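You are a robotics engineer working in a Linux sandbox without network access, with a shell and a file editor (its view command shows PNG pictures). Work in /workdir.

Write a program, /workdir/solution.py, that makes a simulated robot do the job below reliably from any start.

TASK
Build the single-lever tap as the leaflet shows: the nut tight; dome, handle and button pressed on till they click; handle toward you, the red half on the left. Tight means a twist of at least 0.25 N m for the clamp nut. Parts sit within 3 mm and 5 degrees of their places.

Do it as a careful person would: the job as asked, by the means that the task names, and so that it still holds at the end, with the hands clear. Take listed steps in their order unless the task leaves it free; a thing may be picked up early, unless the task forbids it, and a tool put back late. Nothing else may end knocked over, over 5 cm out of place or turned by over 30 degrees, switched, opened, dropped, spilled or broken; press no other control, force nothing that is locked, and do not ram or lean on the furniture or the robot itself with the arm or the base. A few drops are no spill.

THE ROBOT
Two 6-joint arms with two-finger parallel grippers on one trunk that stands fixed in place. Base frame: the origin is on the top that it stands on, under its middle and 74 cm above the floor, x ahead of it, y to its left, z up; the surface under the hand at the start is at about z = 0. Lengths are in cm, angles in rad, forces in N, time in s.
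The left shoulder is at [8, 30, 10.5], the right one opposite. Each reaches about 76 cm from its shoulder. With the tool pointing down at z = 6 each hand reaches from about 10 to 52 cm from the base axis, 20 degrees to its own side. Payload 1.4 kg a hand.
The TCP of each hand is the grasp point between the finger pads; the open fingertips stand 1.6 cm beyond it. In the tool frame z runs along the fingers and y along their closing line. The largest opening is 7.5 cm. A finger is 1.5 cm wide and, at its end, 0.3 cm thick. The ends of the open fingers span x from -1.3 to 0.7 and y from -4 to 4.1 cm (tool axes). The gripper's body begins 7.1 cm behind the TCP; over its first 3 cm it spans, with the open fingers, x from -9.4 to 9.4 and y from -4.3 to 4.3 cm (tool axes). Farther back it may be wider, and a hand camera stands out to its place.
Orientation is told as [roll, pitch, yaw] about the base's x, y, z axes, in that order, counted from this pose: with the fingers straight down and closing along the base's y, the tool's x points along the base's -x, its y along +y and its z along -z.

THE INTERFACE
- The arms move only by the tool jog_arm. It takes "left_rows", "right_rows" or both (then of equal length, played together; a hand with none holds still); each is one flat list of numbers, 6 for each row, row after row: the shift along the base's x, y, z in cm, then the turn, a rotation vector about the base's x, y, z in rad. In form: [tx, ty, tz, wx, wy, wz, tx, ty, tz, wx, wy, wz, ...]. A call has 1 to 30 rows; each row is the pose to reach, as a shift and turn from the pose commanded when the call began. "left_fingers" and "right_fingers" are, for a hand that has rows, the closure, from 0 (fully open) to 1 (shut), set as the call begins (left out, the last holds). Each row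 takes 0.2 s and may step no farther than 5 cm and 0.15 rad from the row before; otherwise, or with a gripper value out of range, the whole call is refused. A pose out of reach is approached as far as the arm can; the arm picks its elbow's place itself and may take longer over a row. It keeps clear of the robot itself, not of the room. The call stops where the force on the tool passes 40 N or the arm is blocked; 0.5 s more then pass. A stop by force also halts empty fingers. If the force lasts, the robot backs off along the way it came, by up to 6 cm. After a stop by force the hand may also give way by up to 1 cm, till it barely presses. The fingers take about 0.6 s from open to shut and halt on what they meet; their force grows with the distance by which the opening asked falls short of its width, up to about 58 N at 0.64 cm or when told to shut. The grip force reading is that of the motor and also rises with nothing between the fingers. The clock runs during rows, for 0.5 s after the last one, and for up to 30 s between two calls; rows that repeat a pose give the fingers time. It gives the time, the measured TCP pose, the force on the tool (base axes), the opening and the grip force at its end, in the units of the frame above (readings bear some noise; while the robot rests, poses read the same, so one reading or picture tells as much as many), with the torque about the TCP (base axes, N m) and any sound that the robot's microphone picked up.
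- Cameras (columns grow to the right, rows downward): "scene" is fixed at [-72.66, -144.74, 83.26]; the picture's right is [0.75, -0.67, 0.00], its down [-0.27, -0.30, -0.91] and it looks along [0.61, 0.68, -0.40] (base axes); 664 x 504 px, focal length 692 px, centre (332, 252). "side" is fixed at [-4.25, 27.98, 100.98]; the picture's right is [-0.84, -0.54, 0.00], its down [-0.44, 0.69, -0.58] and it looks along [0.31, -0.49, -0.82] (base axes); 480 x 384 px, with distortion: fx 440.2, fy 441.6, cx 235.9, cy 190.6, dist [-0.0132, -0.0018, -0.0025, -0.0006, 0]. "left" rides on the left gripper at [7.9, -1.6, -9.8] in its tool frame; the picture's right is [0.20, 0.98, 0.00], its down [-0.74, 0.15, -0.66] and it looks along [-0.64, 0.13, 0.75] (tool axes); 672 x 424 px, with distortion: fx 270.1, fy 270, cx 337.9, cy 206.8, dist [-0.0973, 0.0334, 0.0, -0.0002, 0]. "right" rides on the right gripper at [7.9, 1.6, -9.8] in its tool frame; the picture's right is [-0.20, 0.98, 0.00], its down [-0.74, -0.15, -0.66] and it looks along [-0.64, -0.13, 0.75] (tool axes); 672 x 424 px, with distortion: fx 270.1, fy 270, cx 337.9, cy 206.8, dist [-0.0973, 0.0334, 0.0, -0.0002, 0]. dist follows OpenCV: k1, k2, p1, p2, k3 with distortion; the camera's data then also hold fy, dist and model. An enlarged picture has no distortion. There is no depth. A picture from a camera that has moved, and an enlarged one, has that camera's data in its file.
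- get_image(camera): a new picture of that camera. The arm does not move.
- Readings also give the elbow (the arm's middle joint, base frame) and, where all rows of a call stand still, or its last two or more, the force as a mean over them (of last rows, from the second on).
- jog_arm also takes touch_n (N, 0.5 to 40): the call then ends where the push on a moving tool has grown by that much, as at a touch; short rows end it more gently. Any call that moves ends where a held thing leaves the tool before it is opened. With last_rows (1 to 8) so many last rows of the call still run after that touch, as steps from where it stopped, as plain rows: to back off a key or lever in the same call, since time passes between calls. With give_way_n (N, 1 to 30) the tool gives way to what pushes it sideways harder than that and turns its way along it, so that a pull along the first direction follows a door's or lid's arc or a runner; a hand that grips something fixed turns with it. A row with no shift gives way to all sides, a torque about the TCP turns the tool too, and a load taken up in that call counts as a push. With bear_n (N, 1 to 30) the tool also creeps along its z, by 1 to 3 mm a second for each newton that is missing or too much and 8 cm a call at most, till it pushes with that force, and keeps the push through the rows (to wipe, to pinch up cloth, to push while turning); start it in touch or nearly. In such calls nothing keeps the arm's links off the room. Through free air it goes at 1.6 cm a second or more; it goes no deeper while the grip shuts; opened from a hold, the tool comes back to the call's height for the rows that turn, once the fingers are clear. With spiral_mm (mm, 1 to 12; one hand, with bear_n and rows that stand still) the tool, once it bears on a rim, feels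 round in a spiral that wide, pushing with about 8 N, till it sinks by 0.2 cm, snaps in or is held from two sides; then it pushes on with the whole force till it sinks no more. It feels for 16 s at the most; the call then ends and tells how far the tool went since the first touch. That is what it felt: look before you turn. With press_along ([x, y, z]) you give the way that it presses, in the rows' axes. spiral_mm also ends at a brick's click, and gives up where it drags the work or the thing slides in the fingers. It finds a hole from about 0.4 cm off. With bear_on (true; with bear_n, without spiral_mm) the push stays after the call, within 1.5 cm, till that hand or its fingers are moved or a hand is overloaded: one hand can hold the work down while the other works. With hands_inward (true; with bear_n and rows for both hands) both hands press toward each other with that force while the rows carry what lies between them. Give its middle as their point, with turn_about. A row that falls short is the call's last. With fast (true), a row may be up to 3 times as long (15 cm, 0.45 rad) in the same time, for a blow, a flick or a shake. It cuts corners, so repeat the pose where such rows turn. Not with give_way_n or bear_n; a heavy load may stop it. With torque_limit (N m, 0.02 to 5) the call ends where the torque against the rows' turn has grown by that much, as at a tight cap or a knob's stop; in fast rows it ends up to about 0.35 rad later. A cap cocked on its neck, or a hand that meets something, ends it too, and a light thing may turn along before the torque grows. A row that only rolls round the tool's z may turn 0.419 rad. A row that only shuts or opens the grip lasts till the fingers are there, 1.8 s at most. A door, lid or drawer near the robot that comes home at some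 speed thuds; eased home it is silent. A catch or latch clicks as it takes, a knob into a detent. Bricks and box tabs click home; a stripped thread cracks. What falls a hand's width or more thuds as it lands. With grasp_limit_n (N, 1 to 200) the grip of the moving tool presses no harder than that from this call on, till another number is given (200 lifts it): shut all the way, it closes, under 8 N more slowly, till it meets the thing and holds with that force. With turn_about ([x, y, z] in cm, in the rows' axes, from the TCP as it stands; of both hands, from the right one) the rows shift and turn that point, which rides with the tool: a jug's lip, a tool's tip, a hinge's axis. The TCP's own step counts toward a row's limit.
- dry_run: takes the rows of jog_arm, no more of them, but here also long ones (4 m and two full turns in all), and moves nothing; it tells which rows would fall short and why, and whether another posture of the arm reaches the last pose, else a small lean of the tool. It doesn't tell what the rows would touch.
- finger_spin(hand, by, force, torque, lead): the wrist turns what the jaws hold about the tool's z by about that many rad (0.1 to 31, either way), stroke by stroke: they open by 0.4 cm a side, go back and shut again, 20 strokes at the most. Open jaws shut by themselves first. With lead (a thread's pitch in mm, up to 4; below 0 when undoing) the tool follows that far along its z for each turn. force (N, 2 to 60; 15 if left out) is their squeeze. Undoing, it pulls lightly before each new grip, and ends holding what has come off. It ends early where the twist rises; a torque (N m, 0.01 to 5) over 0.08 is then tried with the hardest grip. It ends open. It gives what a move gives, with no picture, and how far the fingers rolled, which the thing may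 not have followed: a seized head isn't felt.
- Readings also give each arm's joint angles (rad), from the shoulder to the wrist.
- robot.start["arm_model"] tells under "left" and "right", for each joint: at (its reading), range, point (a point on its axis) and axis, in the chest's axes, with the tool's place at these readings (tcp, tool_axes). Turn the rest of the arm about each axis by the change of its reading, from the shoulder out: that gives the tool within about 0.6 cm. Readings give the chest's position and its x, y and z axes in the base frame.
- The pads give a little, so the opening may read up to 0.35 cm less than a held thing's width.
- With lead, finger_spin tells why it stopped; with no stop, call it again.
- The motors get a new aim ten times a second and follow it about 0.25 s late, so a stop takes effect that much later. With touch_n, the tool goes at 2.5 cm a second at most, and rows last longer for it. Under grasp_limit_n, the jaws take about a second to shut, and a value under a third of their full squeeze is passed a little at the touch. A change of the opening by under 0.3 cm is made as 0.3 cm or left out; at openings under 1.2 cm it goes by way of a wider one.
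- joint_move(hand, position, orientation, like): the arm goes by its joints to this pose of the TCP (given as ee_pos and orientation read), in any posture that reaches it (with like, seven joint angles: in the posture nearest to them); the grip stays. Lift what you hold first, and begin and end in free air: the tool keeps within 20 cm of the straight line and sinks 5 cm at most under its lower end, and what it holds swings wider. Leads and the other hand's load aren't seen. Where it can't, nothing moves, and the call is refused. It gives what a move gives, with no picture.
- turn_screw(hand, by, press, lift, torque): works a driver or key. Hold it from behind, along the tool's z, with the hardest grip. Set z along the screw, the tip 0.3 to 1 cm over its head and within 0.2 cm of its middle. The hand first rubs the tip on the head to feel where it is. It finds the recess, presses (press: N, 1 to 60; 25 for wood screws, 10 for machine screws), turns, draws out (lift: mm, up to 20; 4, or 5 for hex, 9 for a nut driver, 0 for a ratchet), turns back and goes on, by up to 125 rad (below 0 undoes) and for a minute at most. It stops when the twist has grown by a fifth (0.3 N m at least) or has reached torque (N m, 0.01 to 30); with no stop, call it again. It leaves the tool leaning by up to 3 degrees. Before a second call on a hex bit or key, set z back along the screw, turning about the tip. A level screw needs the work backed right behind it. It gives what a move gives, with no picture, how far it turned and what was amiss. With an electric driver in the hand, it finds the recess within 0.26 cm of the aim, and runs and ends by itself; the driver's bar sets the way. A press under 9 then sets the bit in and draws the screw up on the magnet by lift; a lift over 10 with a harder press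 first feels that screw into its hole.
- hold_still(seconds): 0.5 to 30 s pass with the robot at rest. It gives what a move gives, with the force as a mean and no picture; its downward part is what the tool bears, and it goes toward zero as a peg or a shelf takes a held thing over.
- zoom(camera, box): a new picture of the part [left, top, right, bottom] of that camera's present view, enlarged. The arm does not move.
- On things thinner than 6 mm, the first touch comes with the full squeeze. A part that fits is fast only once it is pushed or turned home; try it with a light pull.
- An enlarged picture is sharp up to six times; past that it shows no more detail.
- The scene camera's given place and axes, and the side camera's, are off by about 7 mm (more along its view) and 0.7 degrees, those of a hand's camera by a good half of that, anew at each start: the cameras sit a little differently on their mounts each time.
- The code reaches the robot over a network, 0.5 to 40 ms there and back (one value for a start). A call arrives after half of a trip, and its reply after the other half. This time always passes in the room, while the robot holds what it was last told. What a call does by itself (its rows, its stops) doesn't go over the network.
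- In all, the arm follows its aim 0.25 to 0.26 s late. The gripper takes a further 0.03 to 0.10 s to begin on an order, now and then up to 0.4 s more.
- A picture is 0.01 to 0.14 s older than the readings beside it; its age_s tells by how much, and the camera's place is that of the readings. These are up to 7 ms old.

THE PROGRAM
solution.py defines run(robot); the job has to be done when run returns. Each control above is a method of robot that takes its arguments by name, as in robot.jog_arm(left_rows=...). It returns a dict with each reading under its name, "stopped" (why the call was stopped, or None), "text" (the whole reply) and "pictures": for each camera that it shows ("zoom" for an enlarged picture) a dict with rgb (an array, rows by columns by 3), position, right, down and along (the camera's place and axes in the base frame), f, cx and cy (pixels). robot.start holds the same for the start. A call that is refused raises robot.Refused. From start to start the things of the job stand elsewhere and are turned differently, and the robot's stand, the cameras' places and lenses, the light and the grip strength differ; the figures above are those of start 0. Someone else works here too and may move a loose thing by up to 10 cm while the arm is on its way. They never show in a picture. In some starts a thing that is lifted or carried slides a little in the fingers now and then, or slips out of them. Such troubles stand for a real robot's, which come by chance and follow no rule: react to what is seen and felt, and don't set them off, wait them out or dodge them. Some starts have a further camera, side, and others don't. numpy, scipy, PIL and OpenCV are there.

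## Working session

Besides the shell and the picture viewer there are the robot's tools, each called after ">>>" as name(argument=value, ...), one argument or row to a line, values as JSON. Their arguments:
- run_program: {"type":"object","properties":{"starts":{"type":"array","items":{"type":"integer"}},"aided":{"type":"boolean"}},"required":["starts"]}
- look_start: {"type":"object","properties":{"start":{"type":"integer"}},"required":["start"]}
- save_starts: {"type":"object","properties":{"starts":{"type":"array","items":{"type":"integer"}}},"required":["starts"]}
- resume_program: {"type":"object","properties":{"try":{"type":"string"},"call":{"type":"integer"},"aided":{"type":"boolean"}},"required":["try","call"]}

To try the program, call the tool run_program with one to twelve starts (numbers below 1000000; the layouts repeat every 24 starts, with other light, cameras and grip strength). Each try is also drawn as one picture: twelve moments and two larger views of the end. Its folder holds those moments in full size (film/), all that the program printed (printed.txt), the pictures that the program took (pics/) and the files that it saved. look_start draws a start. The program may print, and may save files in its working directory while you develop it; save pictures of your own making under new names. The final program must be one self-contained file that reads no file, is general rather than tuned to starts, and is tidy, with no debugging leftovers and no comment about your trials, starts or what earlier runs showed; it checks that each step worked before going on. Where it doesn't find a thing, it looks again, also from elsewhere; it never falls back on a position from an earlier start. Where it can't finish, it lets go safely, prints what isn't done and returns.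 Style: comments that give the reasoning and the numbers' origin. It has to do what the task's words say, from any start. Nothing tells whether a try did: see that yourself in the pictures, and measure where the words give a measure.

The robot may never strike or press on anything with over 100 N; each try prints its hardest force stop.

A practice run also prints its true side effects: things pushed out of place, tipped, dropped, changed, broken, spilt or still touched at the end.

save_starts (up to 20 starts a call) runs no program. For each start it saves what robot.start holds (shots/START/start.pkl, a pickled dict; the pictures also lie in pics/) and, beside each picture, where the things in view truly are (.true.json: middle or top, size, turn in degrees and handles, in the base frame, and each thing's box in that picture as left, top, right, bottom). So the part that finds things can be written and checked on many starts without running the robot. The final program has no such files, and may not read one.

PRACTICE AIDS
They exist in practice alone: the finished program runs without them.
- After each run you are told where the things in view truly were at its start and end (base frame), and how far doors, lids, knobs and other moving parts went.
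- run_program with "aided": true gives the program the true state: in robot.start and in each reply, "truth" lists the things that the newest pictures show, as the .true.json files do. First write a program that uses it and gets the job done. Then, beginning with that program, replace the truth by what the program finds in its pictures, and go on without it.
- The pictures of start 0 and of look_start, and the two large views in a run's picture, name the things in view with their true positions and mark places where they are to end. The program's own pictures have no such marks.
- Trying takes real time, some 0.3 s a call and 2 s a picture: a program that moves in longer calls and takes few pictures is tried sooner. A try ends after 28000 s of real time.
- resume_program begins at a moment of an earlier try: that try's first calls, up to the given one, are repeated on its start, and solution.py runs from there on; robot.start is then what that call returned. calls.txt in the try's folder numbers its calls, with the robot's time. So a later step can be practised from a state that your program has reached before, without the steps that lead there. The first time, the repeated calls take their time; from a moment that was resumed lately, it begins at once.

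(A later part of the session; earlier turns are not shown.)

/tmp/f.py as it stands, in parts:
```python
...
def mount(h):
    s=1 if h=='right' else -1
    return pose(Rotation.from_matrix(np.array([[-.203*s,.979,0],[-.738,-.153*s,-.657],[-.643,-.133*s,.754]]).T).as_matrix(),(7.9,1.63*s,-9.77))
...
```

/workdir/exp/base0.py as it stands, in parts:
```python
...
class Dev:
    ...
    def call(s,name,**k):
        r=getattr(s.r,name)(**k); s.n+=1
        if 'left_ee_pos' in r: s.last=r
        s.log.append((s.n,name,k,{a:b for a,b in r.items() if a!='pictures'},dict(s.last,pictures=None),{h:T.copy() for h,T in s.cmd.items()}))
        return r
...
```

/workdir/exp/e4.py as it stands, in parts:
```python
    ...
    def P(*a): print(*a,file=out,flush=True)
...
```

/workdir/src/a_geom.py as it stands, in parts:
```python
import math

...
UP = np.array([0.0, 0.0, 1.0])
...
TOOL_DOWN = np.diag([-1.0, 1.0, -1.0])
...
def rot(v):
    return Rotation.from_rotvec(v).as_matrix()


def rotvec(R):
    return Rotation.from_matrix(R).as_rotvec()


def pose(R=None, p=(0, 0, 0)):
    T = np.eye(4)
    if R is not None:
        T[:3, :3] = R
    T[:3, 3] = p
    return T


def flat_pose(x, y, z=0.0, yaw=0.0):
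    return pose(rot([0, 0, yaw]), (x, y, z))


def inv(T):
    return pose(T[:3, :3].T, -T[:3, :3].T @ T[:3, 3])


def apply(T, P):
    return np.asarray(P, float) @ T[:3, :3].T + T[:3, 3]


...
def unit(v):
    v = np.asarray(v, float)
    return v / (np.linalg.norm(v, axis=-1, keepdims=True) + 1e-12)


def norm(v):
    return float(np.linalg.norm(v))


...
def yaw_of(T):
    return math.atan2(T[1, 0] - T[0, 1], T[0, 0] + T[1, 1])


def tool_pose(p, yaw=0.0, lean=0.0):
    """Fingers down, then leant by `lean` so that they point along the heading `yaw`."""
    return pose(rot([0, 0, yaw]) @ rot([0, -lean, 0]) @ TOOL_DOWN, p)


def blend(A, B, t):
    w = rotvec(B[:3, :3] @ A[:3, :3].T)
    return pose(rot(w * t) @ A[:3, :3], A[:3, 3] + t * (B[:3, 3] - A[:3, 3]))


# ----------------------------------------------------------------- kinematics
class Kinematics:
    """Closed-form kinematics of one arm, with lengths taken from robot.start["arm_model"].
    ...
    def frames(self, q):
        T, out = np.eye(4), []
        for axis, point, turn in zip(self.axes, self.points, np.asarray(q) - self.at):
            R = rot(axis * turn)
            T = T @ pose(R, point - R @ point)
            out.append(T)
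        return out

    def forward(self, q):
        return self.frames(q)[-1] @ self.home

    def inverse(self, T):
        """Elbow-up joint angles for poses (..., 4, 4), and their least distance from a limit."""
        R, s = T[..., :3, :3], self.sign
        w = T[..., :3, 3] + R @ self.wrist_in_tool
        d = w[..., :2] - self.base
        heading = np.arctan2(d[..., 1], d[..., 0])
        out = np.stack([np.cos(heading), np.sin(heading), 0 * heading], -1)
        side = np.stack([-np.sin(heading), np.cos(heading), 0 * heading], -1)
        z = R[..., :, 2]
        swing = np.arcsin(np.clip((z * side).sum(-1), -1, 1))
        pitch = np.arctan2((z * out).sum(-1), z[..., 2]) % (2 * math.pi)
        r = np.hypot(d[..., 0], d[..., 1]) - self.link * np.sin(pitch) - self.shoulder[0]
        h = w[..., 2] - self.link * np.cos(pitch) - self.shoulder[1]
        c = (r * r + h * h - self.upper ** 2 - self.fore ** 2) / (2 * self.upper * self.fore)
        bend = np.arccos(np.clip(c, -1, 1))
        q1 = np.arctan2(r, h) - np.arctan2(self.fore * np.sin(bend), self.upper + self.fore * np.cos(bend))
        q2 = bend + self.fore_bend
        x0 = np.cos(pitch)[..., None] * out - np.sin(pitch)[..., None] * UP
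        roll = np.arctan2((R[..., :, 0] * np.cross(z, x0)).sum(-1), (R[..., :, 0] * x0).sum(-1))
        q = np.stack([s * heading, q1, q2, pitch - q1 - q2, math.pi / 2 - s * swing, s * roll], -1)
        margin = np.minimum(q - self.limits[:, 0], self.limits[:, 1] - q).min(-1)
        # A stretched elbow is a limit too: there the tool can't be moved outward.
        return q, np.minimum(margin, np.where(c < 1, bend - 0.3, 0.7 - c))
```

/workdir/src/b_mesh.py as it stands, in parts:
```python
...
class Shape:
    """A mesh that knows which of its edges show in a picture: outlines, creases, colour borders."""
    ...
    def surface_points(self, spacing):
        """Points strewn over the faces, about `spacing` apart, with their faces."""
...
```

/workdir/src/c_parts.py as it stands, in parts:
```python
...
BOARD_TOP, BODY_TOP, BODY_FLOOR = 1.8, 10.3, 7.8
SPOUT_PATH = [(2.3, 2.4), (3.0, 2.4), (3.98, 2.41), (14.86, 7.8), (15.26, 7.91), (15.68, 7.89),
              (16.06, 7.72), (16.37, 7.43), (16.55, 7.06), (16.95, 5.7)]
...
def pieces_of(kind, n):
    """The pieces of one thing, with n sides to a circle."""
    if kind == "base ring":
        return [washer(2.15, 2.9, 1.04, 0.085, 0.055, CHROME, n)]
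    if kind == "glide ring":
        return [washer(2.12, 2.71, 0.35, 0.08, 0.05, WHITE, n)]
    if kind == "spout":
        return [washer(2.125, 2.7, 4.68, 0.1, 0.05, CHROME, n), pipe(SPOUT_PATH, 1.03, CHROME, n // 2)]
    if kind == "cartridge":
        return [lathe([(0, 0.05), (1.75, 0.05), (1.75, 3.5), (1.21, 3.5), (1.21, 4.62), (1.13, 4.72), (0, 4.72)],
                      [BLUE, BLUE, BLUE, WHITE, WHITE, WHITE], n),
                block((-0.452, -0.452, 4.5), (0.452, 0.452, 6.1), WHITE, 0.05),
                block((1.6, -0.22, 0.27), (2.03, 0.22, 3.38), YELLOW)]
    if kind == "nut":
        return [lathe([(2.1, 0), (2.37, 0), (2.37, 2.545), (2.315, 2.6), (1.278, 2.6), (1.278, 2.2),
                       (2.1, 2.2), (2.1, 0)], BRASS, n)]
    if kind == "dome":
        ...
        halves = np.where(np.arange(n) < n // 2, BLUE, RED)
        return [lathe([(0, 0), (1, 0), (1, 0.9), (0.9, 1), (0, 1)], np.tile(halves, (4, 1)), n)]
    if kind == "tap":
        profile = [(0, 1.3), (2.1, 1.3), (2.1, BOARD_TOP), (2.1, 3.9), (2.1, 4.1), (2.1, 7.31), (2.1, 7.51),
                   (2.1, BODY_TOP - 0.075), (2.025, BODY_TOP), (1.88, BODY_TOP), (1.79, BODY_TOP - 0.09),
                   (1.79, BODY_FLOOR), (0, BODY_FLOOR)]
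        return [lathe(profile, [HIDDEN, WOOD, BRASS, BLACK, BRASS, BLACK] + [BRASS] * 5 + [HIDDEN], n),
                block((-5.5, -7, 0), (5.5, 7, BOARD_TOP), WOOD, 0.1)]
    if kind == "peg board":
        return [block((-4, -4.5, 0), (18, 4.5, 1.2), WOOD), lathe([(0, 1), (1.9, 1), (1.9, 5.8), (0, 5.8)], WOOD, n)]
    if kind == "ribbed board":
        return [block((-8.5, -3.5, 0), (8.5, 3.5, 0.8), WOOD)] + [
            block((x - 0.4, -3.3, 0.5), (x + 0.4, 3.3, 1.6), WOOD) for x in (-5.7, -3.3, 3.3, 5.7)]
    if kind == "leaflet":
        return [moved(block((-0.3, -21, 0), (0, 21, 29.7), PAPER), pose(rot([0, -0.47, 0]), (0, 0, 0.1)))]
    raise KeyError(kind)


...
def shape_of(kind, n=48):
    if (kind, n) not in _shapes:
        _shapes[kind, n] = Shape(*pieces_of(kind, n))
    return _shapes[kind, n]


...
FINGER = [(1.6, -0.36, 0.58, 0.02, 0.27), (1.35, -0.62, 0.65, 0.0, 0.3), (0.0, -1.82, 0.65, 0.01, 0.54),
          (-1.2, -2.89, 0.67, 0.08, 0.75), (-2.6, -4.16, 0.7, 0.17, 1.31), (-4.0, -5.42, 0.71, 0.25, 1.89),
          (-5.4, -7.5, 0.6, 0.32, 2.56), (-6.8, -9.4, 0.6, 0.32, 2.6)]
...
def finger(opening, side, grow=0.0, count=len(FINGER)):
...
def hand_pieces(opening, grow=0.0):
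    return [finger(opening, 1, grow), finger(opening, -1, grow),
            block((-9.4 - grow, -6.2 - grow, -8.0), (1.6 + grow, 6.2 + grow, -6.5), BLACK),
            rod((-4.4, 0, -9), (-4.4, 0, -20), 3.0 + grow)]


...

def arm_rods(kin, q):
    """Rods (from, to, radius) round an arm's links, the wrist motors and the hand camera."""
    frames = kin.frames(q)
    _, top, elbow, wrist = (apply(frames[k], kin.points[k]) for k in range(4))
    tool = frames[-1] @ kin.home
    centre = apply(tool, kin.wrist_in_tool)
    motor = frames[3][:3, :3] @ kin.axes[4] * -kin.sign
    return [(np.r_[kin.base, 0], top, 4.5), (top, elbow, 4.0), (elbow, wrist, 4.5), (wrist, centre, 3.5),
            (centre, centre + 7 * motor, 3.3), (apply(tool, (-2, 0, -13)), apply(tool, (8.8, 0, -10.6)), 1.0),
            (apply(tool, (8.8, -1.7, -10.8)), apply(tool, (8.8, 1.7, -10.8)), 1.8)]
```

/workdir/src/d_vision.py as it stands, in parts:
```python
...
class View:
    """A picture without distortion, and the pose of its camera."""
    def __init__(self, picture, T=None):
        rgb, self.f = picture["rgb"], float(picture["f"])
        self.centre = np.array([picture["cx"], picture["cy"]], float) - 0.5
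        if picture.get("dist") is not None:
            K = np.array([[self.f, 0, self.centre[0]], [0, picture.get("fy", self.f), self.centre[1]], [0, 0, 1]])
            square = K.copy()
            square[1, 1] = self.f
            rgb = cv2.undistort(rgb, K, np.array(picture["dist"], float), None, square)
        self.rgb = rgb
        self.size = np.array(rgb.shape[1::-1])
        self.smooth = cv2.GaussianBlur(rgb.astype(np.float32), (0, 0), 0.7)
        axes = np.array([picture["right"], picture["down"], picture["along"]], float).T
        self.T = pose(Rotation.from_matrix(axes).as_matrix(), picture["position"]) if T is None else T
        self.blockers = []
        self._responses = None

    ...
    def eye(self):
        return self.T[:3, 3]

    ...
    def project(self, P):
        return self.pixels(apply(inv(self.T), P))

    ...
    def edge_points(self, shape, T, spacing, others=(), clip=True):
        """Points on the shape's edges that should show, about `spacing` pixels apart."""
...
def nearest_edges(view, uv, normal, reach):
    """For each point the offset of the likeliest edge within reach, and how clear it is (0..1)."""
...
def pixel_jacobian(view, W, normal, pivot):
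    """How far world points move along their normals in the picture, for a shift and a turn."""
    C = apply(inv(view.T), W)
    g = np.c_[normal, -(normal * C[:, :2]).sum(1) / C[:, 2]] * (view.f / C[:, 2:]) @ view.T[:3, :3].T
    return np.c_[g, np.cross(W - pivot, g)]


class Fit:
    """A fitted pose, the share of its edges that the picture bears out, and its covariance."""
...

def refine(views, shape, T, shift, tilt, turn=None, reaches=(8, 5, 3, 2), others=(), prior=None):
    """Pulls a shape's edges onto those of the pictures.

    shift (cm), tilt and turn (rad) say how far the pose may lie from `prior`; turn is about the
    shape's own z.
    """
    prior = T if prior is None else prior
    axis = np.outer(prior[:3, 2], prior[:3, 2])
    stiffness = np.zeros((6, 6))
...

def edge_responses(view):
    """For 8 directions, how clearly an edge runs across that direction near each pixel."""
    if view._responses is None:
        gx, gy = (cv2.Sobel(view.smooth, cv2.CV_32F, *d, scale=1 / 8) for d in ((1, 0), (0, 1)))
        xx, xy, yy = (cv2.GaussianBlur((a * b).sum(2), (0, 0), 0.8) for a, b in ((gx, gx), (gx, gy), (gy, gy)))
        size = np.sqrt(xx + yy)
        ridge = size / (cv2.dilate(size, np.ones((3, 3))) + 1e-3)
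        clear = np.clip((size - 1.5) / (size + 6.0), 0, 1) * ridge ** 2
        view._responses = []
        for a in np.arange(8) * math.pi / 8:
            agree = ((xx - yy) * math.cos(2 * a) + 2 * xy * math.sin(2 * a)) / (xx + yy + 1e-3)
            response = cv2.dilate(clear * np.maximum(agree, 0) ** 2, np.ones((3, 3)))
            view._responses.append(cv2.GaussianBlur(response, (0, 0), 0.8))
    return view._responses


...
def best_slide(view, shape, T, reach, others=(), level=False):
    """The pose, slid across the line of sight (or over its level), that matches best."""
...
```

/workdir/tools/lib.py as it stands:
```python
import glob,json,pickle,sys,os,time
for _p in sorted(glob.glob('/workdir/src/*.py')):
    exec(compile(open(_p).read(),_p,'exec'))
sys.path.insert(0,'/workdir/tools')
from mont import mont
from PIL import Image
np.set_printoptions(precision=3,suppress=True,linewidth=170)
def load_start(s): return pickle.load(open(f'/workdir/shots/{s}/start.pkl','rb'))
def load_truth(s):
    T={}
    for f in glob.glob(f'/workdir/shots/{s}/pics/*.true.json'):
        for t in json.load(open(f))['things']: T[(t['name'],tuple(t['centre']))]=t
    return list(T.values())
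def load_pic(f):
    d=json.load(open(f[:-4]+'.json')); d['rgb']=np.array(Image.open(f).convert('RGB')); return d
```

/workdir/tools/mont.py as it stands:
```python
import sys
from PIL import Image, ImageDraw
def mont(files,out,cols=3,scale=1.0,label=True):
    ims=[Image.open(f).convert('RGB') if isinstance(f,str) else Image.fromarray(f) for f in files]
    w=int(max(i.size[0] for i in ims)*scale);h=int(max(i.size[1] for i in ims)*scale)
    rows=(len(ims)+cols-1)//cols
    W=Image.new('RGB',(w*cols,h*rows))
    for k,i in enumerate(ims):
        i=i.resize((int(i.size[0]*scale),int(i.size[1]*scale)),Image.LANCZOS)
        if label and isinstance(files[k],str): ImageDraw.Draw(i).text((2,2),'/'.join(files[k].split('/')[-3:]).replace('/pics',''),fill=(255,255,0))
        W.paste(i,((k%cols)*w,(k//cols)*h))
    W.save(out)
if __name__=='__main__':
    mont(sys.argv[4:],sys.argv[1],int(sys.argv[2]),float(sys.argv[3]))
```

```bash
cd /workdir; cat > /tmp/g.py <<'E'
exec(open('tools/lib.py').read())
from scipy.optimize import least_squares
data=pickle.load(open('/tmp/obs.pkl','rb'))
st=load_start(0); K=Kinematics(st['arm_model']['right'],np.array(st['chest position'])); sh=shape_of('tap')
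def grav(q):
    F=K.frames(q); P=[apply(F[k],K.points[k]) for k in range(6)]; tool=F[-1]@K.home
    masses=[(1,1.3,(P[1]+P[2])/2),(2,1.0,(P[2]+P[3])/2),(3,.45,(P[3]+P[4])/2),(4,.4,apply(tool,K.wrist_in_tool)),(5,.7,apply(tool,(-3,0,-9)))]
    return np.array([sum(np.cross(c-P[j],[0,0,-9.81*m])@(F[j][:3,:3]@K.axes[j]) for k,m,c in masses if k>=j)/100 for j in range(6)])
for run,obs in data.items():
  for model in ('const','off','off+sag'):
    def res(x,raw=False):
        tap=flat_pose(36.5+x[0],-25.3+x[1],0,math.pi+x[2]); out=[]; rr=[]
        for q,T,X,C in obs:
            dq=x[3:9]*(model!='const')+(x[9:15]*grav(q) if model=='off+sag' else 0)
            W=K.forward(q+dq)@inv(K.forward(q))@T@pose(rot(x[15:18]),x[18:21])
            Y=W@X; d=np.r_[apply(Y,sh.middle)-apply(tap,sh.middle),rotvec(Y[:3,:3]@tap[:3,:3].T)]; rr.append(d*[1,1,1,57,57,57])
            out.append(np.linalg.solve(np.linalg.cholesky(C+np.diag([.04**2]*3+[.002**2]*3)),d))
        if raw: return np.array(rr)
        return np.r_[np.concatenate(out),x[3:9]/.02,x[9:15]/[.002,.002,.002,.01,.01,.01],x[15:18]/(.005 if model!='const' else .05),x[18:21]/(.08 if model!='const' else 1)]
    s=least_squares(res,np.zeros(21),x_scale=.01); print(run,model,round(2*s.cost),'rms',res(s.x,True)[:9].std(0).round(2),'\n   ',s.x[:3].round(2),np.degrees(s.x[3:9]).round(1),(s.x[9:15]*1000).round(1),np.degrees(s.x[15:18]).round(1),s.x[18:].round(2))
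E
python /tmp/g.py
```

```text
005_start0 const 366 rms [0.07 0.07 0.06 0.7  0.59 0.16] 
    [ 0.35 -0.11  0.  ] [-0. -0.  0. -0.  0. -0.] [ 0.  0.  0. -0. -0.  0.] [0.9 0.2 0.2] [-0.47  0.24  0.69]
005_start0 off 139 rms [0.06 0.06 0.03 0.31 0.21 0.13] 
    [ 0.83 -0.59 -0.  ] [-0.   0.   1.4 -2.2  1.3  0.6] [ 0. -0. -0.  0. -0. -0.] [ 0.   0.7 -0. ] [-0.54  0.08  0.04]
005_start0 off+sag 120 rms [0.04 0.05 0.03 0.28 0.13 0.13] 
    [ 0.75 -0.59 -0.  ] [ 0.  -0.6  1.3 -2.2  1.3  0.6] [-0.   0.8  1.3  5.8  7.6  0. ] [-0.   0.8 -0.1] [-0.56  0.09  0.13]
005_start24 const 333 rms [0.11 0.08 0.05 0.63 0.59 0.3 ] 
    [ 0.31 -0.09  0.  ] [-0.  0. -0.  0.  0. -0.] [ 0.  0. -0. -0. -0. -0.] [ 0.4 -0.9 -0. ] [ 0.1   0.09 -0.25]
005_start24 off 182 rms [0.11 0.06 0.07 0.33 0.27 0.28] 
    [ 0.6  -0.52 -0.  ] [ 0.1 -0.3  0.5 -0.9  1.2  0.3] [ 0.  0. -0.  0.  0. -0.] [-0.3 -0.4  0.1] [ 0.02 -0.03 -0.33]
005_start24 off+sag 78 rms [0.04 0.05 0.06 0.29 0.1  0.27] 
    [ 0.53 -0.63 -0.01] [-0.1 -1.3  0.2 -1.   1.2  0.3] [ 0.   1.   2.3 15.4  7.5 -0. ] [-0.4 -0.2  0.1] [-0.04 -0.03 -0.13]
```

```bash
cd /workdir; python - <<'E'
s=open('src/a_geom.py').read()
a=s.index("# ----------------------------------------------------------------- kinematics")
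s=s[:a]+'''def gap(A, B):
    """The shift and the turn that lead from pose B to pose A."""
    return np.r_[A[:3, 3] - B[:3, 3], rotvec(A[:3, :3] @ B[:3, :3].T)]


def nudged(T, d):
    return pose(rot(d[3:]) @ T[:3, :3], T[:3, 3] + d[:3])


def tilt_of(T):
    return math.acos(np.clip(T[2, 2], -1, 1))


# ----------------------------------------------------------------- kinematics
class Kinematics:
    """Closed-form kinematics of one arm, with lengths taken from robot.start["arm_model"].

    Joints: base turn, shoulder, elbow, wrist pitch, wrist swing, roll. The last two axes
    meet in a point that stays in the arm's upright plane, which gives the closed form.
    """
    JOINTS = [0, 1, 3, 4, 5, 6]

    def __init__(self, model, chest):
        at = np.array(model["at"])[self.JOINTS]
        pts = np.array(model["point"])[self.JOINTS] + chest
        axes = unit(np.array(model["axis"])[self.JOINTS])
        self.limits = np.array(model["range"])[self.JOINTS]
        tool = pose(Rotation.from_matrix(np.array(model["tool_axes"]).T).as_matrix(), np.add(model["tcp"], chest))
        self.base = pts[0, :2]
        self.sign = float(np.sign(axes[0, 2]))
        self.shoulder = np.array([norm(pts[1, :2] - self.base), pts[1, 2]])
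        self.upper, self.fore = norm(pts[2] - pts[1]), norm(pts[3] - pts[2])
        fore = pts[3] - pts[2]
        self.fore_bend = at[1] + at[2] - math.atan2(norm(fore[:2]), fore[2])
        wrist = pts[5] + axes[5] * ((pts[4] - pts[5]) @ axes[5])
        self.link = norm(wrist - pts[3])
        self.wrist_in_tool = apply(inv(tool), wrist)

    def chain(self, q):
        """For joint angles (..., 6): the tool's pose, and the places of shoulder, elbow, wrist
        pitch, wrist centre and the swing motor's far end."""
        q0, q1, q2, q3, q4, q5 = np.moveaxis(np.asarray(q, float), -1, 0)[..., None]
        heading, swing, roll = self.sign * q0, self.sign * (math.pi / 2 - q4), self.sign * q5
        out = np.concatenate([np.cos(heading), np.sin(heading), 0 * heading], -1)

        def ray(angle):
            return np.sin(angle) * out + np.cos(angle) * UP
        shoulder = np.append(self.base, self.shoulder[1]) + self.shoulder[0] * out
        elbow = shoulder + self.upper * ray(q1)
        wrist = elbow + self.fore * ray(q1 + q2 - self.fore_bend)
        link, x0 = ray(q1 + q2 + q3), ray(q1 + q2 + q3 + math.pi / 2)
        centre = wrist + self.link * link
        z = np.cos(swing) * link + np.sin(swing) * np.cross(UP, out)
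        x = np.cos(roll) * x0 + np.sin(roll) * np.cross(z, x0)
        T = np.zeros(z.shape[:-1] + (4, 4))
        T[..., :3, :3] = np.stack([x, np.cross(z, x), z], -1)
        T[..., :3, 3], T[..., 3, 3] = centre - T[..., :3, :3] @ self.wrist_in_tool, 1
        return T, np.stack([shoulder, elbow, wrist, centre, centre - 7 * x0], -2)

    def forward(self, q):
        return self.chain(q)[0]

    def jacobian(self, q):
        """Shift (cm) and turn of the tool for each radian of each joint."""
        T = self.forward(q + 1e-5 * np.eye(7, 6))
        return np.array([gap(A, T[6]) for A in T[:6]]).T / 1e-5

    def weight_torques(self, q):
        """What the arm's own weight (kg, rough figures for an arm of this size) asks of each joint."""
        T, points = self.chain(q + 1e-5 * np.eye(7, 6))
        energy = 0.0981 * (points[:, :4, 2] @ [0.65, 1.15, 0.7, 0.65] + 0.7 * (T[:, 2] @ [-3, 0, -9, 1]))
        return (energy[6] - energy[:6]) / 1e-5

'''+s[s.index("    def inverse(self, T):"):]
s=s.replace("def tool_pose(p, yaw=0.0, lean=0.0):","def tool_pose(p, yaw=0.0, lean=0.0):").replace('''    return pose(rot(w * t) @ A[:3, :3], A[:3, 3] + t * (B[:3, 3] - A[:3, 3]))


def gap''','''    return pose(rot(w * t) @ A[:3, :3], A[:3, 3] + t * (B[:3, 3] - A[:3, 3]))


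def gap''')
s=s.replace('''    w = rotvec(B[:3, :3] @ A[:3, :3].T)
    return pose(rot(w * t) @ A[:3, :3], A[:3, 3] + t * (B[:3, 3] - A[:3, 3]))
''','''    return nudged(A, t * gap(B, A))
''')
open('src/a_geom.py','w').write(s)
E
cat > /tmp/g.py <<'E'
exec(open('tools/lib.py').read())
for s in (0,9,18):
  st=load_start(s)
  for h in ('left','right'):
    K=Kinematics(st['arm_model'][h],np.array(st['chest position'])); q=np.array(st[h+'_joint angles'])[K.JOINTS]
    T=pose(Rotation.from_euler('xyz',st[h+'_orientation']).as_matrix()@TOOL_DOWN,st[h+'_ee_pos'])
    print(s,h,T[:3,3],gap(K.forward(q),T),K.inverse(T)[0]-q)
print(K.limits.T,K.sign,K.shoulder,K.weight_torques(q)); print(K.chain(q)[1]); print(K.jacobian(q))
q=np.array([.5,.4,1.2,1,1.2,.7]); print(K.inverse(K.forward(q)))
L=pickle.load(open('runs/005_start0/log.pkl','rb')); st=load_start(0); K=Kinematics(st['arm_model']['right'],np.array(st['chest position']))
print(np.abs([gap(K.forward(np.array(l[4]['right_joint angles'])[K.JOINTS]),pose(Rotation.from_euler('xyz',l[4]['right_orientation']).as_matrix()@TOOL_DOWN,l[4]['right_ee_pos'])) for l in L]).max(0))
P,T,r=pickle.load(open('runs/006_start0/z004_basering.pkl','rb')); print({k:v for k,v in P.items() if k!='rgb'}); print(inv(T)@View(P).T)
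print(np.array([load_start(s)['right_ee_pos']+load_start(s)['left_ee_pos'] for s in range(24)]).round(0).tolist())
E
python /tmp/g.py
```

```text
0 left [39.84 29.61 11.24] [-0.01  -0.003 -0.011  0.     0.002 -0.   ] [-0.    -0.002  0.002 -0.002 -0.    -0.   ]
0 right [ 39.81 -29.68  11.91] [-0.011 -0.042 -0.012 -0.     0.002  0.   ] [ 0.001 -0.002  0.002 -0.002 -0.     0.001]
9 left [18.36 53.06 12.25] [-0.004 -0.008 -0.01  -0.     0.002 -0.002] [-0.001 -0.001  0.    -0.001 -0.001  0.001]
9 right [ 30.74 -29.65  12.69] [ 0.001 -0.023 -0.016 -0.    -0.001  0.   ] [ 0.001  0.    -0.001  0.001 -0.     0.001]
18 left [39.79 29.65 11.05] [-0.017 -0.033  0.004  0.     0.    -0.002] [-0.001  0.    -0.    -0.    -0.     0.001]
18 right [ 38.99 -21.99  11.76] [-0.024 -0.014 -0.021  0.     0.    -0.   ] [ 0.     0.001 -0.002  0.001  0.     0.   ]
[[-2.583 -1.536  0.035 -1.536  0.035 -2.059]
 [ 3.019  2.059  3.054  1.536  3.107  2.059]] 1.0 [ 2.004 10.5  ] [ 0.     8.571  4.937 -0.128  0.024 -0.   ]
[[  7.951 -29.596  10.5  ]
 [ 19.28  -27.205  34.226]
 [ 43.922 -22.004  35.664]
 [ 43.76  -22.039  28.259]
 [ 50.608 -20.593  28.103]]
[[ -8.006   1.212 -22.003 -23.41    3.41    0.001]
 [ 32.976   0.256  -4.644  -4.941 -16.268   4.408]
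 [  0.    -31.914 -20.336   4.85   -1.023   0.009]
 [  0.     -0.207  -0.207  -0.207  -0.978  -0.023]
 [  0.      0.978   0.978   0.978  -0.206   0.002]
 [  1.      0.      0.      0.      0.022  -1.   ]]
(array([0.5, 0.4, 1.2, 1. , 1.2, 0.7]), np.float64(0.53589))
[0.054 0.043 0.062 0.002 0.003 0.003]
{'position': array([ 20.47, -22.34,  14.4 ]), 'right': array([ 0.201,  0.98 , -0.004]), 'down': array([ 0.737, -0.148,  0.66 ]), 'along': array([ 0.645, -0.136, -0.752]), 'f': 903.9, 'cx': 336.5, 'cy': 389.4, 'age_s': 0.05}
[[-0.203 -0.738 -0.644  7.847]
 [ 0.979 -0.154 -0.132  1.648]
 [-0.002 -0.657  0.754 -9.697]
 [ 0.     0.     0.     1.   ]]
[[40.0, -30.0, 12.0, 40.0, 30.0, 11.0], [40.0, -30.0, 12.0, 40.0, 30.0, 11.0], [31.0, -30.0, 13.0, 40.0, 30.0, 12.0], [31.0, -30.0, 13.0, 39.0, 30.0, 13.0], [31.0, -30.0, 13.0, 40.0, 30.0, 12.0], [40.0, -30.0, 12.0, 40.0, 30.0, 11.0], [40.0, -30.0, 12.0, 40.0, 30.0, 11.0], [40.0, -30.0, 13.0, 39.0, 22.0, 13.0], [31.0, -30.0, 13.0, 39.0, 30.0, 12.0], [31.0, -30.0, 13.0, 18.0, 53.0, 12.0], [40.0, -30.0, 12.0, 40.0, 30.0, 11.0], [40.0, -30.0, 12.0, 40.0, 30.0, 10.0], [31.0, -30.0, 13.0, 40.0, 30.0, 12.0], [40.0, -30.0, 12.0, 40.0, 30.0, 11.0], [40.0, -30.0, 12.0, 40.0, 30.0, 11.0], [40.0, -30.0, 12.0, 40.0, 30.0, 10.0], [40.0, -30.0, 12.0, 40.0, 30.0, 11.0], [31.0, -30.0, 13.0, 39.0, 30.0, 12.0], [39.0, -22.0, 12.0, 40.0, 30.0, 11.0], [40.0, -30.0, 12.0, 40.0, 30.0, 11.0], [31.0, -30.0, 13.0, 40.0, 30.0, 11.0], [40.0, -30.0, 12.0, 39.0, 30.0, 12.0], [30.0, -24.0, 13.0, 39.0, 30.0, 12.0], [40.0, -30.0, 13.0, 40.0, 30.0, 12.0]]
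```

```bash
cd /workdir; python - <<'E'
s=open('src/d_vision.py').read()
a=s.index("def refine("); b=s.index("def edge_responses")
s=s[:a]+'''def spread(shift, tilt, turn=None, axis=UP):
    """Covariance of a pose: shift in cm, tilt of `axis` and turn about it in rad."""
    C, along = np.zeros((6, 6)), np.outer(axis, axis)
    C[:3, :3] = np.diag(np.broadcast_to(shift, 3) ** 2.0)
    C[3:, 3:] = (np.eye(3) - along) * tilt ** 2 + along * (turn or tilt) ** 2
    return C


def refine(views, shape, T, covariance, reaches=(8, 5, 3, 2), others=(), prior=None):
    """Pulls a shape's edges onto those of the pictures, as far as `covariance` about `prior` allows."""
    prior = T if prior is None else prior
    stiffness = np.linalg.inv(covariance)
    fit = Fit(T)
    for reach in reaches:
        matches = []
        for view in views:
            size = view.f * shape.radius / max(norm(apply(T, shape.middle) - view.eye), shape.radius)
            e = view.edge_points(shape, T, float(np.clip(size / 30, 2, 5)), others)
            if len(e["P"]) >= 8:
                offset, clear = nearest_edges(view, e["uv"], e["normal"], reach)
                matches.append((view, e, e["uv"] + offset[:, None] * e["normal"], clear))
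        if not matches:
            return Fit(T)
        for _ in range(4):
            H, g = stiffness.copy(), -stiffness @ gap(T, prior)
            good = total = 0
            for view, e, found, clear in matches:
                W = apply(T, e["P"])
                miss = ((found - view.project(W)) * e["normal"]).sum(1)
                weight = np.where(e["strong"], 1.0, 0.4)
                good += (weight * np.minimum(clear / 0.4, 1) * (np.abs(miss) < view.tolerance)).sum()
                total += weight.sum()
                # Neighbouring points err together, so each counts as good to 2 pixels only.
                w = weight * clear / (1 + (miss / (0.3 * reach)) ** 2) / 2.0 ** 2
                J = pixel_jacobian(view, W, e["normal"], T[:3, 3])
                H += J.T @ (J * w[:, None])
                g += J.T @ (w * miss)
            T = nudged(T, np.linalg.solve(H, g))
        fit = Fit(T, good / total, sum(len(m[3]) for m in matches), np.linalg.inv(H))
    return fit


'''+s[b:]
s=s.replace("        self.blockers = []\n","        # An edge within this many pixels counts as found: 1.3, or 0.25 mm at the hand's distance.\n        self.tolerance = max(1.3, self.f * 0.025 / 13)\n        self.blockers = []\n")
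open('src/d_vision.py','w').write(s)
s=open('src/c_parts.py').read()
s=s[:s.index("def arm_rods")].rstrip()+'\n'
open('src/c_parts.py','w').write(s)
E
cat > src/e_space.py <<'E'
# ----------------------------------------------------------------- free space
# A solid is (pose, half sizes, whether it is round about its z, radius of a skin round it).
def cuboid(lo, hi, T=np.eye(4)):
    return T @ pose(p=np.add(lo, hi) / 2), np.subtract(hi, lo) / 2, False, 0.0


def drum(r, z0, z1):
    return pose(p=(0, 0, (z0 + z1) / 2)), np.array([r, 1e3, (z1 - z0) / 2]), True, 0.0


def capsule(a, b, r):
    z = unit(np.subtract(b, a))
    x = unit(np.cross(z, [0.3, 0.5, 0.8]))
    T = pose(np.stack([x, np.cross(z, x), z], 1), np.add(a, b) / 2)
    return T, np.array([0, 0, norm(np.subtract(b, a)) / 2]), False, r


TUBE = [(x, 0, z) for x, z in (SPOUT_PATH[k] for k in (1, 2, 3, 6, 9))]
LEANING = pose(rot([0, -0.47, 0]))
SOLIDS = {
    "base ring": [drum(2.9, 0, 1.04)],
    "glide ring": [drum(2.71, 0, 0.35)],
    "spout": [drum(2.7, 0, 4.68)] + [capsule(a, b, 1.03) for a, b in zip(TUBE, TUBE[1:])],
    "cartridge": [drum(1.75, 0, 3.5), drum(1.21, 0, 4.72), drum(0.64, 0, 6.1),
                  cuboid((1.6, -0.22, 0.27), (2.03, 0.22, 3.38))],
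    "nut": [drum(2.37, 0, 2.6)],
    "dome": [drum(2.74, 0, 3.6)],
    "handle": [drum(2.24, 0, 1.85), drum(0.4, 0, 2.45),
               cuboid((1.5, -0.76, -0.31), (8.6, 0.76, 0.31), pose(rot([0, -0.22, 0]), (0, 0, 1.03)))],
    "button": [drum(1, 0, 1)],
    "tap": [cuboid((-5.5, -7, 0), (5.5, 7, BOARD_TOP)), cuboid((-1.3, -9.4, 0), (1.3, 9.4, 0.6)),
            drum(2.1, 0, BODY_TOP)],
    "peg board": [cuboid((-4, -4.5, 0), (18, 4.5, 1.2)), drum(1.9, 0, 5.8)],
    "ribbed board": [cuboid((-8.5, -3.5, 0), (8.5, 3.5, 0.8))]
    + [cuboid((x - 0.4, -3.3, 0), (x + 0.4, 3.3, 1.6)) for x in (-5.7, -3.3, 3.3, 5.7)],
    # The sheet with 1 cm to spare, and the stand behind it.
    "leaflet": [cuboid((-3, -22, 0), (1, 22, 30.7), LEANING), cuboid((-20, -22, 0), (-6, 22, 13))],
}


def solids_at(kind, T):
    return [(T @ A, *rest) for A, *rest in SOLIDS[kind]]


class Space:
    """Distances from balls (x, y, z, radius) to a set of solids."""

    def __init__(self, solids):
        poses, half, self.round, skin = (np.array(column) for column in zip(*solids))
        self.axes, self.places = poses[:, :3, :3].astype(np.float32), poses[:, :3, 3].astype(np.float32)
        self.half, self.skin = half.astype(np.float32), skin.astype(np.float32)

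    def distance(self, P):
        flat, best = P.reshape(-1, 3).astype(np.float32), np.inf
        for axes, place, half, is_round, skin in zip(self.axes, self.places, self.half, self.round, self.skin):
            x, y, z = np.abs(axes.T @ (flat - place).T)
            x, y, z = (np.sqrt(x * x + y * y) if is_round else x) - half[0], y - half[1], z - half[2]
            outside = np.sqrt(np.maximum(x, 0) ** 2 + np.maximum(y, 0) ** 2 + np.maximum(z, 0) ** 2)
            best = np.minimum(best, outside + np.minimum(np.maximum(np.maximum(x, y), z), 0) - skin)
        return best.reshape(P.shape[:-1])

    def clearance(self, balls):
        return (self.distance(balls[..., :3]) - balls[..., 3]).min(-1)


def finger_balls(opening):
    """Balls that fill the fingers; they grow toward the palm, where the hand's place is less sure."""
    table, balls = np.array(FINGER[::-1]), []
    for z in (1.45, 0.9, 0.2, -0.7, -1.8, -3.2, -4.8):
        x0, x1, inner, outer = (np.interp(z, table[:, 0], table[:, k]) for k in (1, 2, 3, 4))
        r, spare = (outer - inner) / 2, 0.08 * (1.45 - z)
        for x in np.linspace(x0 + r, x1 - r, int((x1 - x0) / (0.45 + 1.5 * r)) + 2):
            balls += [(x, side * (opening / 2 + inner + r + spare), z, r + spare) for side in (1, -1)]
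    return np.array(balls)


# Palm, gripper motor, camera bracket and camera, from the robot's description and its pictures.
PALM_BALLS = np.array([(x, y, -8.7, 1.9) for x in (-7.8, -5.2, -2.7, -0.2) for y in (-4.2, -1.4, 1.4, 4.2)]
                      + [(-4.4, 0, -12.5, 3.6), (4.3, 0, -11.8, 1.6), (8.6, -1.3, -10.6, 2.3), (8.6, 1.3, -10.6, 2.3)])


def hand_balls(opening):
    return np.concatenate([finger_balls(opening), PALM_BALLS])


def part_balls(kind, T):
    points = apply(T, shape_of(kind, 12).vertices)
    if kind in ("spout", "handle"):
        points = np.concatenate([points[::3], apply(T, shape_of(kind, 12).surface_points(1.6)[0])])
    _, first = np.unique(np.round(points / 1.2), axis=0, return_index=True)
    return np.c_[points[first], np.full(len(first), 0.1)]


def carried(T, balls):
    """Balls given in tool axes, for tool poses (..., 4, 4)."""
    P = balls[:, :3] @ np.swapaxes(T[..., :3, :3], -1, -2) + T[..., None, :3, 3]
    return np.concatenate([P, np.broadcast_to(balls[:, 3:], P.shape[:-1] + (1,))], -1)


def link_balls(points):
    """Balls along an arm's links, from the points of Kinematics.chain."""
    rows = [(0, 1, 0.35, 4.5), (0, 1, 0.7, 4.5), (1, 2, 0, 5.2), (1, 2, 0.25, 4.8), (1, 2, 0.5, 4.3),
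            (1, 2, 0.75, 4.3), (2, 3, 0, 4.8), (3, 4, 0, 4.2), (3, 4, 0.7, 3.8)]
    a, b, t, r = (np.array(column) for column in zip(*rows))
    P = points[..., a, :] * (1 - t[:, None]) + points[..., b, :] * t[:, None]
    return np.concatenate([P, np.broadcast_to(r[:, None], P.shape[:-1] + (1,))], -1)


def arm_rods(kin, q):
    """Rods (from, to, radius) round an arm's links, its wrist motors and its hand camera."""
    T, (shoulder, elbow, wrist, centre, motor) = kin.chain(q)
    return [(np.append(kin.base, 0), shoulder, 4.5), (shoulder, elbow, 4.0), (elbow, wrist, 4.5),
            (wrist, centre, 3.5), (centre, motor, 3.3), (apply(T, (-2, 0, -13)), apply(T, (8.8, 0, -10.6)), 1.0),
            (apply(T, (8.8, -1.7, -10.8)), apply(T, (8.8, 1.7, -10.8)), 1.8)]


def own_clearance(kin, points, balls):
    """How far balls (..., n, 4) stay from the arm's own foot and upper arm."""
    foot = np.broadcast_to(np.append(kin.base, 0), points[..., 0, :].shape)
    best = np.inf
    for a, b, r in ((foot, points[..., 0, :], 5.0), (points[..., 0, :], points[..., 1, :], 3.5)):
        d, to = (b - a)[..., None, :], balls[..., :3] - a[..., None, :]
        t = np.clip((to * d).sum(-1, keepdims=True) / (d * d).sum(-1, keepdims=True), 0, 1)
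        best = np.minimum(best, (np.linalg.norm(to - t * d, axis=-1) - r - balls[..., 3]).min(-1))
    return best
E
cat > src/f_arm.py <<'E'
# -------------------------------------------------------------------- the arms
class Setback(Exception):
    """A step went wrong in a way that a fresh look and another try may mend."""


# The motors act as springs (N m a radian): their readings against the force, on pressing the table.
STIFFNESS = np.array([80.0, 80.0, 80.0, 10.0, 10.0, 10.0])
# A tremor of about twice each joint's friction (rad) lets the joints come to rest on their aim.
TREMOR = np.array([0.011, 0.012, 0.012, 0.02, 0.014, 0.016])
FULL_OPENING = 7.5


class Calibration:
    """A Kalman filter for how far each hand truly lies from its readings, and for the tap's place.

    For each arm: 6 joint offsets, 4 sags under its own weight, a lasting error of the camera's
    mount (6) and an error that holds only near the present posture (6).
    """
    SIZE = 22
    LOCAL = np.array([0.07] * 3 + [0.004] * 3)

    def __init__(self):
        self.x = np.r_[np.tile(np.r_[np.zeros(6), 1e-3, 1.5e-3, 8e-3, 7e-3, np.zeros(12)], 2), 0, 0, 0]
        deviation = np.r_[0.012, [0.02] * 5, 1e-3, 1.5e-3, 7e-3, 5e-3, [0.07] * 3, [0.006] * 3, self.LOCAL]
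        self.P = np.diag(np.r_[deviation, deviation, 1, 1, 1] ** 2)

    def tap_pose(self, x=None):
        px, py, yaw = (self.x if x is None else x)[-3:]
        return flat_pose(px, py, 0, yaw)

    def set_tap(self, T):
        self.x[-3:] = T[0, 3], T[1, 3], yaw_of(T)
        self.P[-3:], self.P[:, -3:] = 0, 0
        self.P[-3:, -3:] = np.diag([2.0, 2.0, 0.1]) ** 2

    def fade(self, arm, moved):
        """The local error is forgotten as the joints move on; any move may take up some play."""
        keep, part = 0.85 * math.exp(-moved / 0.4), slice(arm.offset + 16, arm.offset + 22)
        self.x[part] *= keep
        self.P[part] *= keep
        self.P[:, part] *= keep
        self.P[part, part] += np.diag(self.LOCAL ** 2) * (1 - keep ** 2)

    def sensitivity(self, arm, T, on_tap):
        """How the pose that a thing at T seems to have changes with each number of the filter."""
        q, J = arm.read_angles(), np.zeros((6, len(self.x)))
        now, in_tap = arm.true_pose(q), inv(self.tap_pose()) @ T
        for k in [*range(arm.offset, arm.offset + self.SIZE), *((-3, -2, -1) if on_tap else ())]:
            x = self.x.copy()
            x[k] += 1e-6
            J[:, k] = gap(now @ inv(arm.true_pose(q, x)) @ (self.tap_pose(x) @ in_tap if on_tap else T), T) / 1e-6
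        return J

    def update(self, J, S, seen, covariance):
        """Takes in a fit that began with covariance S, moved by `seen` and ended with `covariance`."""
        gain = self.P @ J.T @ np.linalg.inv(S)
        self.x += gain @ seen
        self.P -= gain @ (S - covariance) @ gain.T
        self.P = (self.P + self.P.T) / 2


class Arm:
    """One arm. Its methods take and give true poses; the calibration turns them into commands."""

    def __init__(self, cell, name):
        self.cell, self.name, start = cell, name, cell.robot.start
        self.side = 1 if name == "left" else -1
        self.offset = Calibration.SIZE * (name == "right")
        self.kin = Kinematics(start["arm_model"][name], np.array(start["chest position"]))
        self.aim = self.read_pose()
        self.held, self.in_hand = None, None
        # The camera's place in tool axes as described; fit_mount corrects it.
        s = self.side
        axes = np.array([[0.203 * s, 0.979, 0], [-0.738, 0.153 * s, -0.657], [-0.643, 0.133 * s, 0.754]])
        self.mount = pose(Rotation.from_matrix(axes.T).as_matrix(), (7.9, -1.63 * s, -9.77))

    # ---- readings
    def reading(self, key):
        return self.cell.readings[f"{self.name}_{key}"]

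    def read_pose(self):
        return pose(Rotation.from_euler("xyz", self.reading("orientation")).as_matrix() @ TOOL_DOWN,
                    self.reading("ee_pos"))

    def read_angles(self):
        return self.kin.inverse(self.read_pose())[0]

    @property
    def opening(self):
        return self.reading("opening")

    def errors(self, q, x=None):
        """The joints' offsets at this posture, and the error left in tool axes."""
        x = (self.cell.calibration.x if x is None else x)[self.offset:self.offset + Calibration.SIZE]
        return x[:6] + np.r_[0, x[6:10], 0] * self.kin.weight_torques(q), nudged(np.eye(4), x[10:16] + x[16:22])

    def true_pose(self, q=None, x=None):
        q = self.read_angles() if q is None else q
        offsets, rest = self.errors(q, x)
        return self.kin.forward(q + offsets) @ rest

    def angles(self, T, force=0.0):
        """The joint command that brings the tool truly to T, and presses straight down there."""
        offsets, rest = self.errors(self.kin.inverse(T)[0])
        q = self.kin.inverse(T @ inv(rest))[0] - offsets
        if force:
            # The push acts along the axis of the held part, or else through the tool point.
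            lever = np.zeros(3) if self.held is None else T[:3, :3] @ self.in_hand[:3, 3] / 100
            J = self.kin.jacobian(q)
            q = q + (J[:3].T @ (-force * UP) / 100 + J[3:].T @ np.cross(lever, -force * UP)) / STIFFNESS
        return q

    def wrench(self):
        """The force (N) and torque (N m) that the tool exerts, by how far the joints are wound up."""
        q = self.read_angles()
        J = self.kin.jacobian(q) / np.array([[100, 100, 100, 1, 1, 1]]).T
        return np.linalg.solve(J.T, STIFFNESS * (self.kin.inverse(self.aim)[0] - q))

    # ---- moves
    def run(self, commands, **options):
        """Plays joint commands as rows; gives the reason of a stop, or None."""
        limits = self.kin.limits
        poses, before = [self.aim], self.read_angles()
        for T in self.kin.forward(np.clip(commands, limits[:, 0] + 0.005, limits[:, 1] - 0.005)):
            last, d = poses[-1], gap(T, poses[-1])
            count = math.ceil(max(norm(d[:3]) / 4.8, norm(d[3:]) / 0.14, 1e-9))
            poses += [nudged(last, d * k / count) for k in range(1, count + 1)]
        poses, stopped = poses[1:], None
        if "fingers" in options:
            options[f"{self.name}_fingers"] = options.pop("fingers")
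        while poses and not stopped:
            now, poses = poses[:30], poses[30:]
            rows = np.concatenate([gap(T, self.aim) for T in now]).tolist()
            stopped = self.cell.call("jog_arm", **{f"{self.name}_rows": rows}, **options)["stopped"]
            self.aim = self.read_pose() if stopped else now[-1]
        self.cell.calibration.fade(self, norm(self.read_angles() - before))
        return stopped

    def tremor(self, q, strengths):
        """Joint offsets that swap their sign each row, combined so that the tool point hardly moves."""
        signs = np.array(list(itertools.product((1, -1), repeat=6))) * TREMOR
        quiet = signs[np.linalg.norm(signs @ self.kin.jacobian(q)[:3].T, axis=1).argmin()]
        return np.outer(np.array(strengths) * (-1) ** np.arange(len(strengths)), quiet)

    def line_commands(self, T, speed):
        start = self.true_pose(self.kin.inverse(self.aim)[0])
        d = gap(T, start)
        # 0.2 s a row; a turn counts as the way of a point 15 cm off.
        count = math.ceil(max(norm(d[:3]), 15 * norm(d[3:])) / (0.2 * speed) + 0.5)
        return [self.angles(nudged(start, d * t)) for t in eased(count)]

    def line(self, T, speed=6.0, **options):
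        return self.run(self.line_commands(T, speed), **options)

    def settle(self, T, tolerance=0.06, speed=6.0):
        """Goes straight to T through free air and comes to rest there in spite of friction."""
        for attempt in range(3):
            q = self.angles(T)
            fading = q + self.tremor(q, np.linspace(1, 0, 10))
            stopped = self.run([*self.line_commands(T, speed)[:-1], *fading])
            if stopped:
                raise Setback(stopped)
            d = gap(self.true_pose(), T)
            if norm(d[:3]) < tolerance and norm(d[3:]) < tolerance / 10:
                return
            if attempt and norm(d[:3]) > 1.0:
                raise Setback("the hand doesn't get to its place")
            # What is left after a tremor is load, not friction: take it into the aim.
            self.aim = self.read_pose()

    def set_opening(self, opening, **options):
        q = self.kin.inverse(self.aim)[0]
        self.run([q] * 3, fingers=float(np.clip(1 - opening / 7.55, 0, 1)), **options)

    # ---- pictures
    def look(self, at=None, radius=None):
        """A picture of the hand's camera: all of it, or enlarged round a ball at `at`."""
        T = self.true_pose()
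        if at is None:
            picture = self.cell.call("get_image", camera=self.name)["pictures"][self.name]
        else:
            lens = self.cell.robot.start["pictures"][self.name]
            box = zoom_box(lens, apply(inv(T @ self.mount), at), radius)
            picture = self.cell.call("zoom", camera=self.name, box=box)["pictures"]["zoom"]
        view = View(picture, T @ self.mount)
        view.blockers = [(Shape(*hand_pieces(self.opening, 0.12)), T)]
        return view

    def fit_mount(self, picture):
        """Finds where the camera sits on this start from the fingers that it sees; gives the score."""
        view = View(picture, self.mount)
        fingers = Shape(*(finger(self.opening, side, count=6) for side in (1, -1)))
        fingers.creased[:] = False
        best = Fit(np.eye(4))
        for depth in (0, -0.4, 0.4, -0.8, 0.8):
            T = best_slide(view, fingers, pose(p=depth * self.mount[:3, 2]), 20).T
            fit = refine([view], fingers, T, spread(0.35, 0.004), (6, 4, 3, 2, 2), prior=np.eye(4))
            best = max(best, fit, key=lambda f: f.score)
        if best.score > 0.6:
            self.mount = inv(best.T) @ self.mount
        return best.score


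def eased(count):
    """Shares of a way for `count` rows, with a gentle start and end."""
    pace = np.minimum(np.minimum(np.arange(1, count + 1), np.arange(count, 0, -1)) / 2.5, 1)
    return np.cumsum(pace) / pace.sum()


def zoom_box(lens, C, radius):
    """The part of a camera's picture that holds a ball at C (camera axes); six times is its limit."""
    height, width = lens["rgb"].shape[:2]
    x = C[:2] / max(C[2], 1.0)
    k1, k2 = (0, 0) if lens.get("dist") is None else lens["dist"][:2]
    r2 = min(x @ x, 1.5)
    uv = np.array([lens["cx"], lens["cy"]]) + lens["f"] * x * (1 + k1 * r2 + k2 * r2 * r2)
    half = np.clip(lens["f"] * radius / max(C[2], 1.0), height / 12, height / 2 - 1) * np.array([width / height, 1])
    uv = np.clip(uv, half, (width, height) - half)
    return np.r_[uv - half, uv + half].tolist()
E
sed -i 's/^import math$/import itertools\nimport math/' src/a_geom.py
cat > /tmp/g.py <<'E'
exec(open('tools/lib.py').read())
class C: pass
for s in range(24):
    c=C(); c.robot=C(); c.robot.start=c.readings=load_start(s); o=[]
    for h in ('left','right'):
        a=Arm(c,h); m=a.mount; sc=a.fit_mount(c.readings['pictures'][h]); o+=[round(sc,2),gap(a.mount,m)[:3].round(2)]
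    print(s,*o)
E
time python /tmp/g.py
```

```text
0 0.95 [ 0.15 -0.41  0.09] 0.91 [-0.63  0.13  0.65]
1 0.96 [-0.13  0.32  0.44] 0.98 [0.14 0.35 0.22]
2 0.88 [ 0.2  -0.31  0.01] 0.98 [ 0.35 -0.   -0.2 ]
3 0.9 [-0.04 -0.28 -0.33] 0.96 [-0.15  0.52  0.06]
4 0.97 [-0.01 -0.14 -0.01] 0.95 [ 0.02  0.21 -0.3 ]
5 0.92 [ 0.58 -0.24  0.11] 0.93 [ 0.56 -0.07 -0.25]
6 0.94 [ 0.45 -0.26 -0.39] 0.99 [ 0.37  0.15 -0.02]
7 0.97 [ 0.84 -0.13 -0.28] 0.96 [ 0.47 -0.24 -0.38]
8 0.96 [ 0.36 -0.16 -0.09] 0.95 [-0.27 -0.17  0.01]
9 0.98 [ 0.34 -0.27  0.08] 0.99 [-0.25 -0.29  0.61]
10 0.96 [-0.25 -0.22  0.13] 0.99 [-0.38 -0.02  0.44]
11 0.97 [-0.59  0.34  0.36] 0.98 [-0.54  0.48  0.27]
12 0.98 [ 0.03  0.03 -0.  ] 0.96 [ 0.14 -0.07  0.09]
13 0.97 [ 0.55 -0.47 -0.19] 0.93 [-0.78  0.05  0.27]
14 0.95 [-0.08 -0.11 -0.48] 0.96 [-0.35 -0.44  0.52]
15 0.99 [-0.09 -0.37  0.21] 0.98 [0.22 0.41 0.12]
16 0.91 [0.02 0.26 0.11] 0.97 [-0.02  0.2   0.23]
17 0.96 [ 0.4   0.35 -0.13] 0.93 [0.13 0.47 0.1 ]
18 0.98 [-0.17  0.13 -0.24] 0.97 [-0.56 -0.11  0.37]
19 0.95 [-0.16 -0.2   0.14] 0.97 [ 0.   -0.02 -0.4 ]
20 0.97 [-0.4  -0.64  0.29] 0.95 [-0.23 -0.05  0.18]
21 0.94 [ 0.14 -0.33 -0.12] 0.98 [-0.16  0.1   0.08]
22 0.97 [ 0.35 -0.21 -0.17] 0.92 [ 0.63  0.2  -0.14]
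23 0.96 [ 0.16  0.23 -0.12] 0.98 [-0.12 -0.31  0.09]
real	0m4.286s
user	0m3.952s
sys	0m0.481s
```

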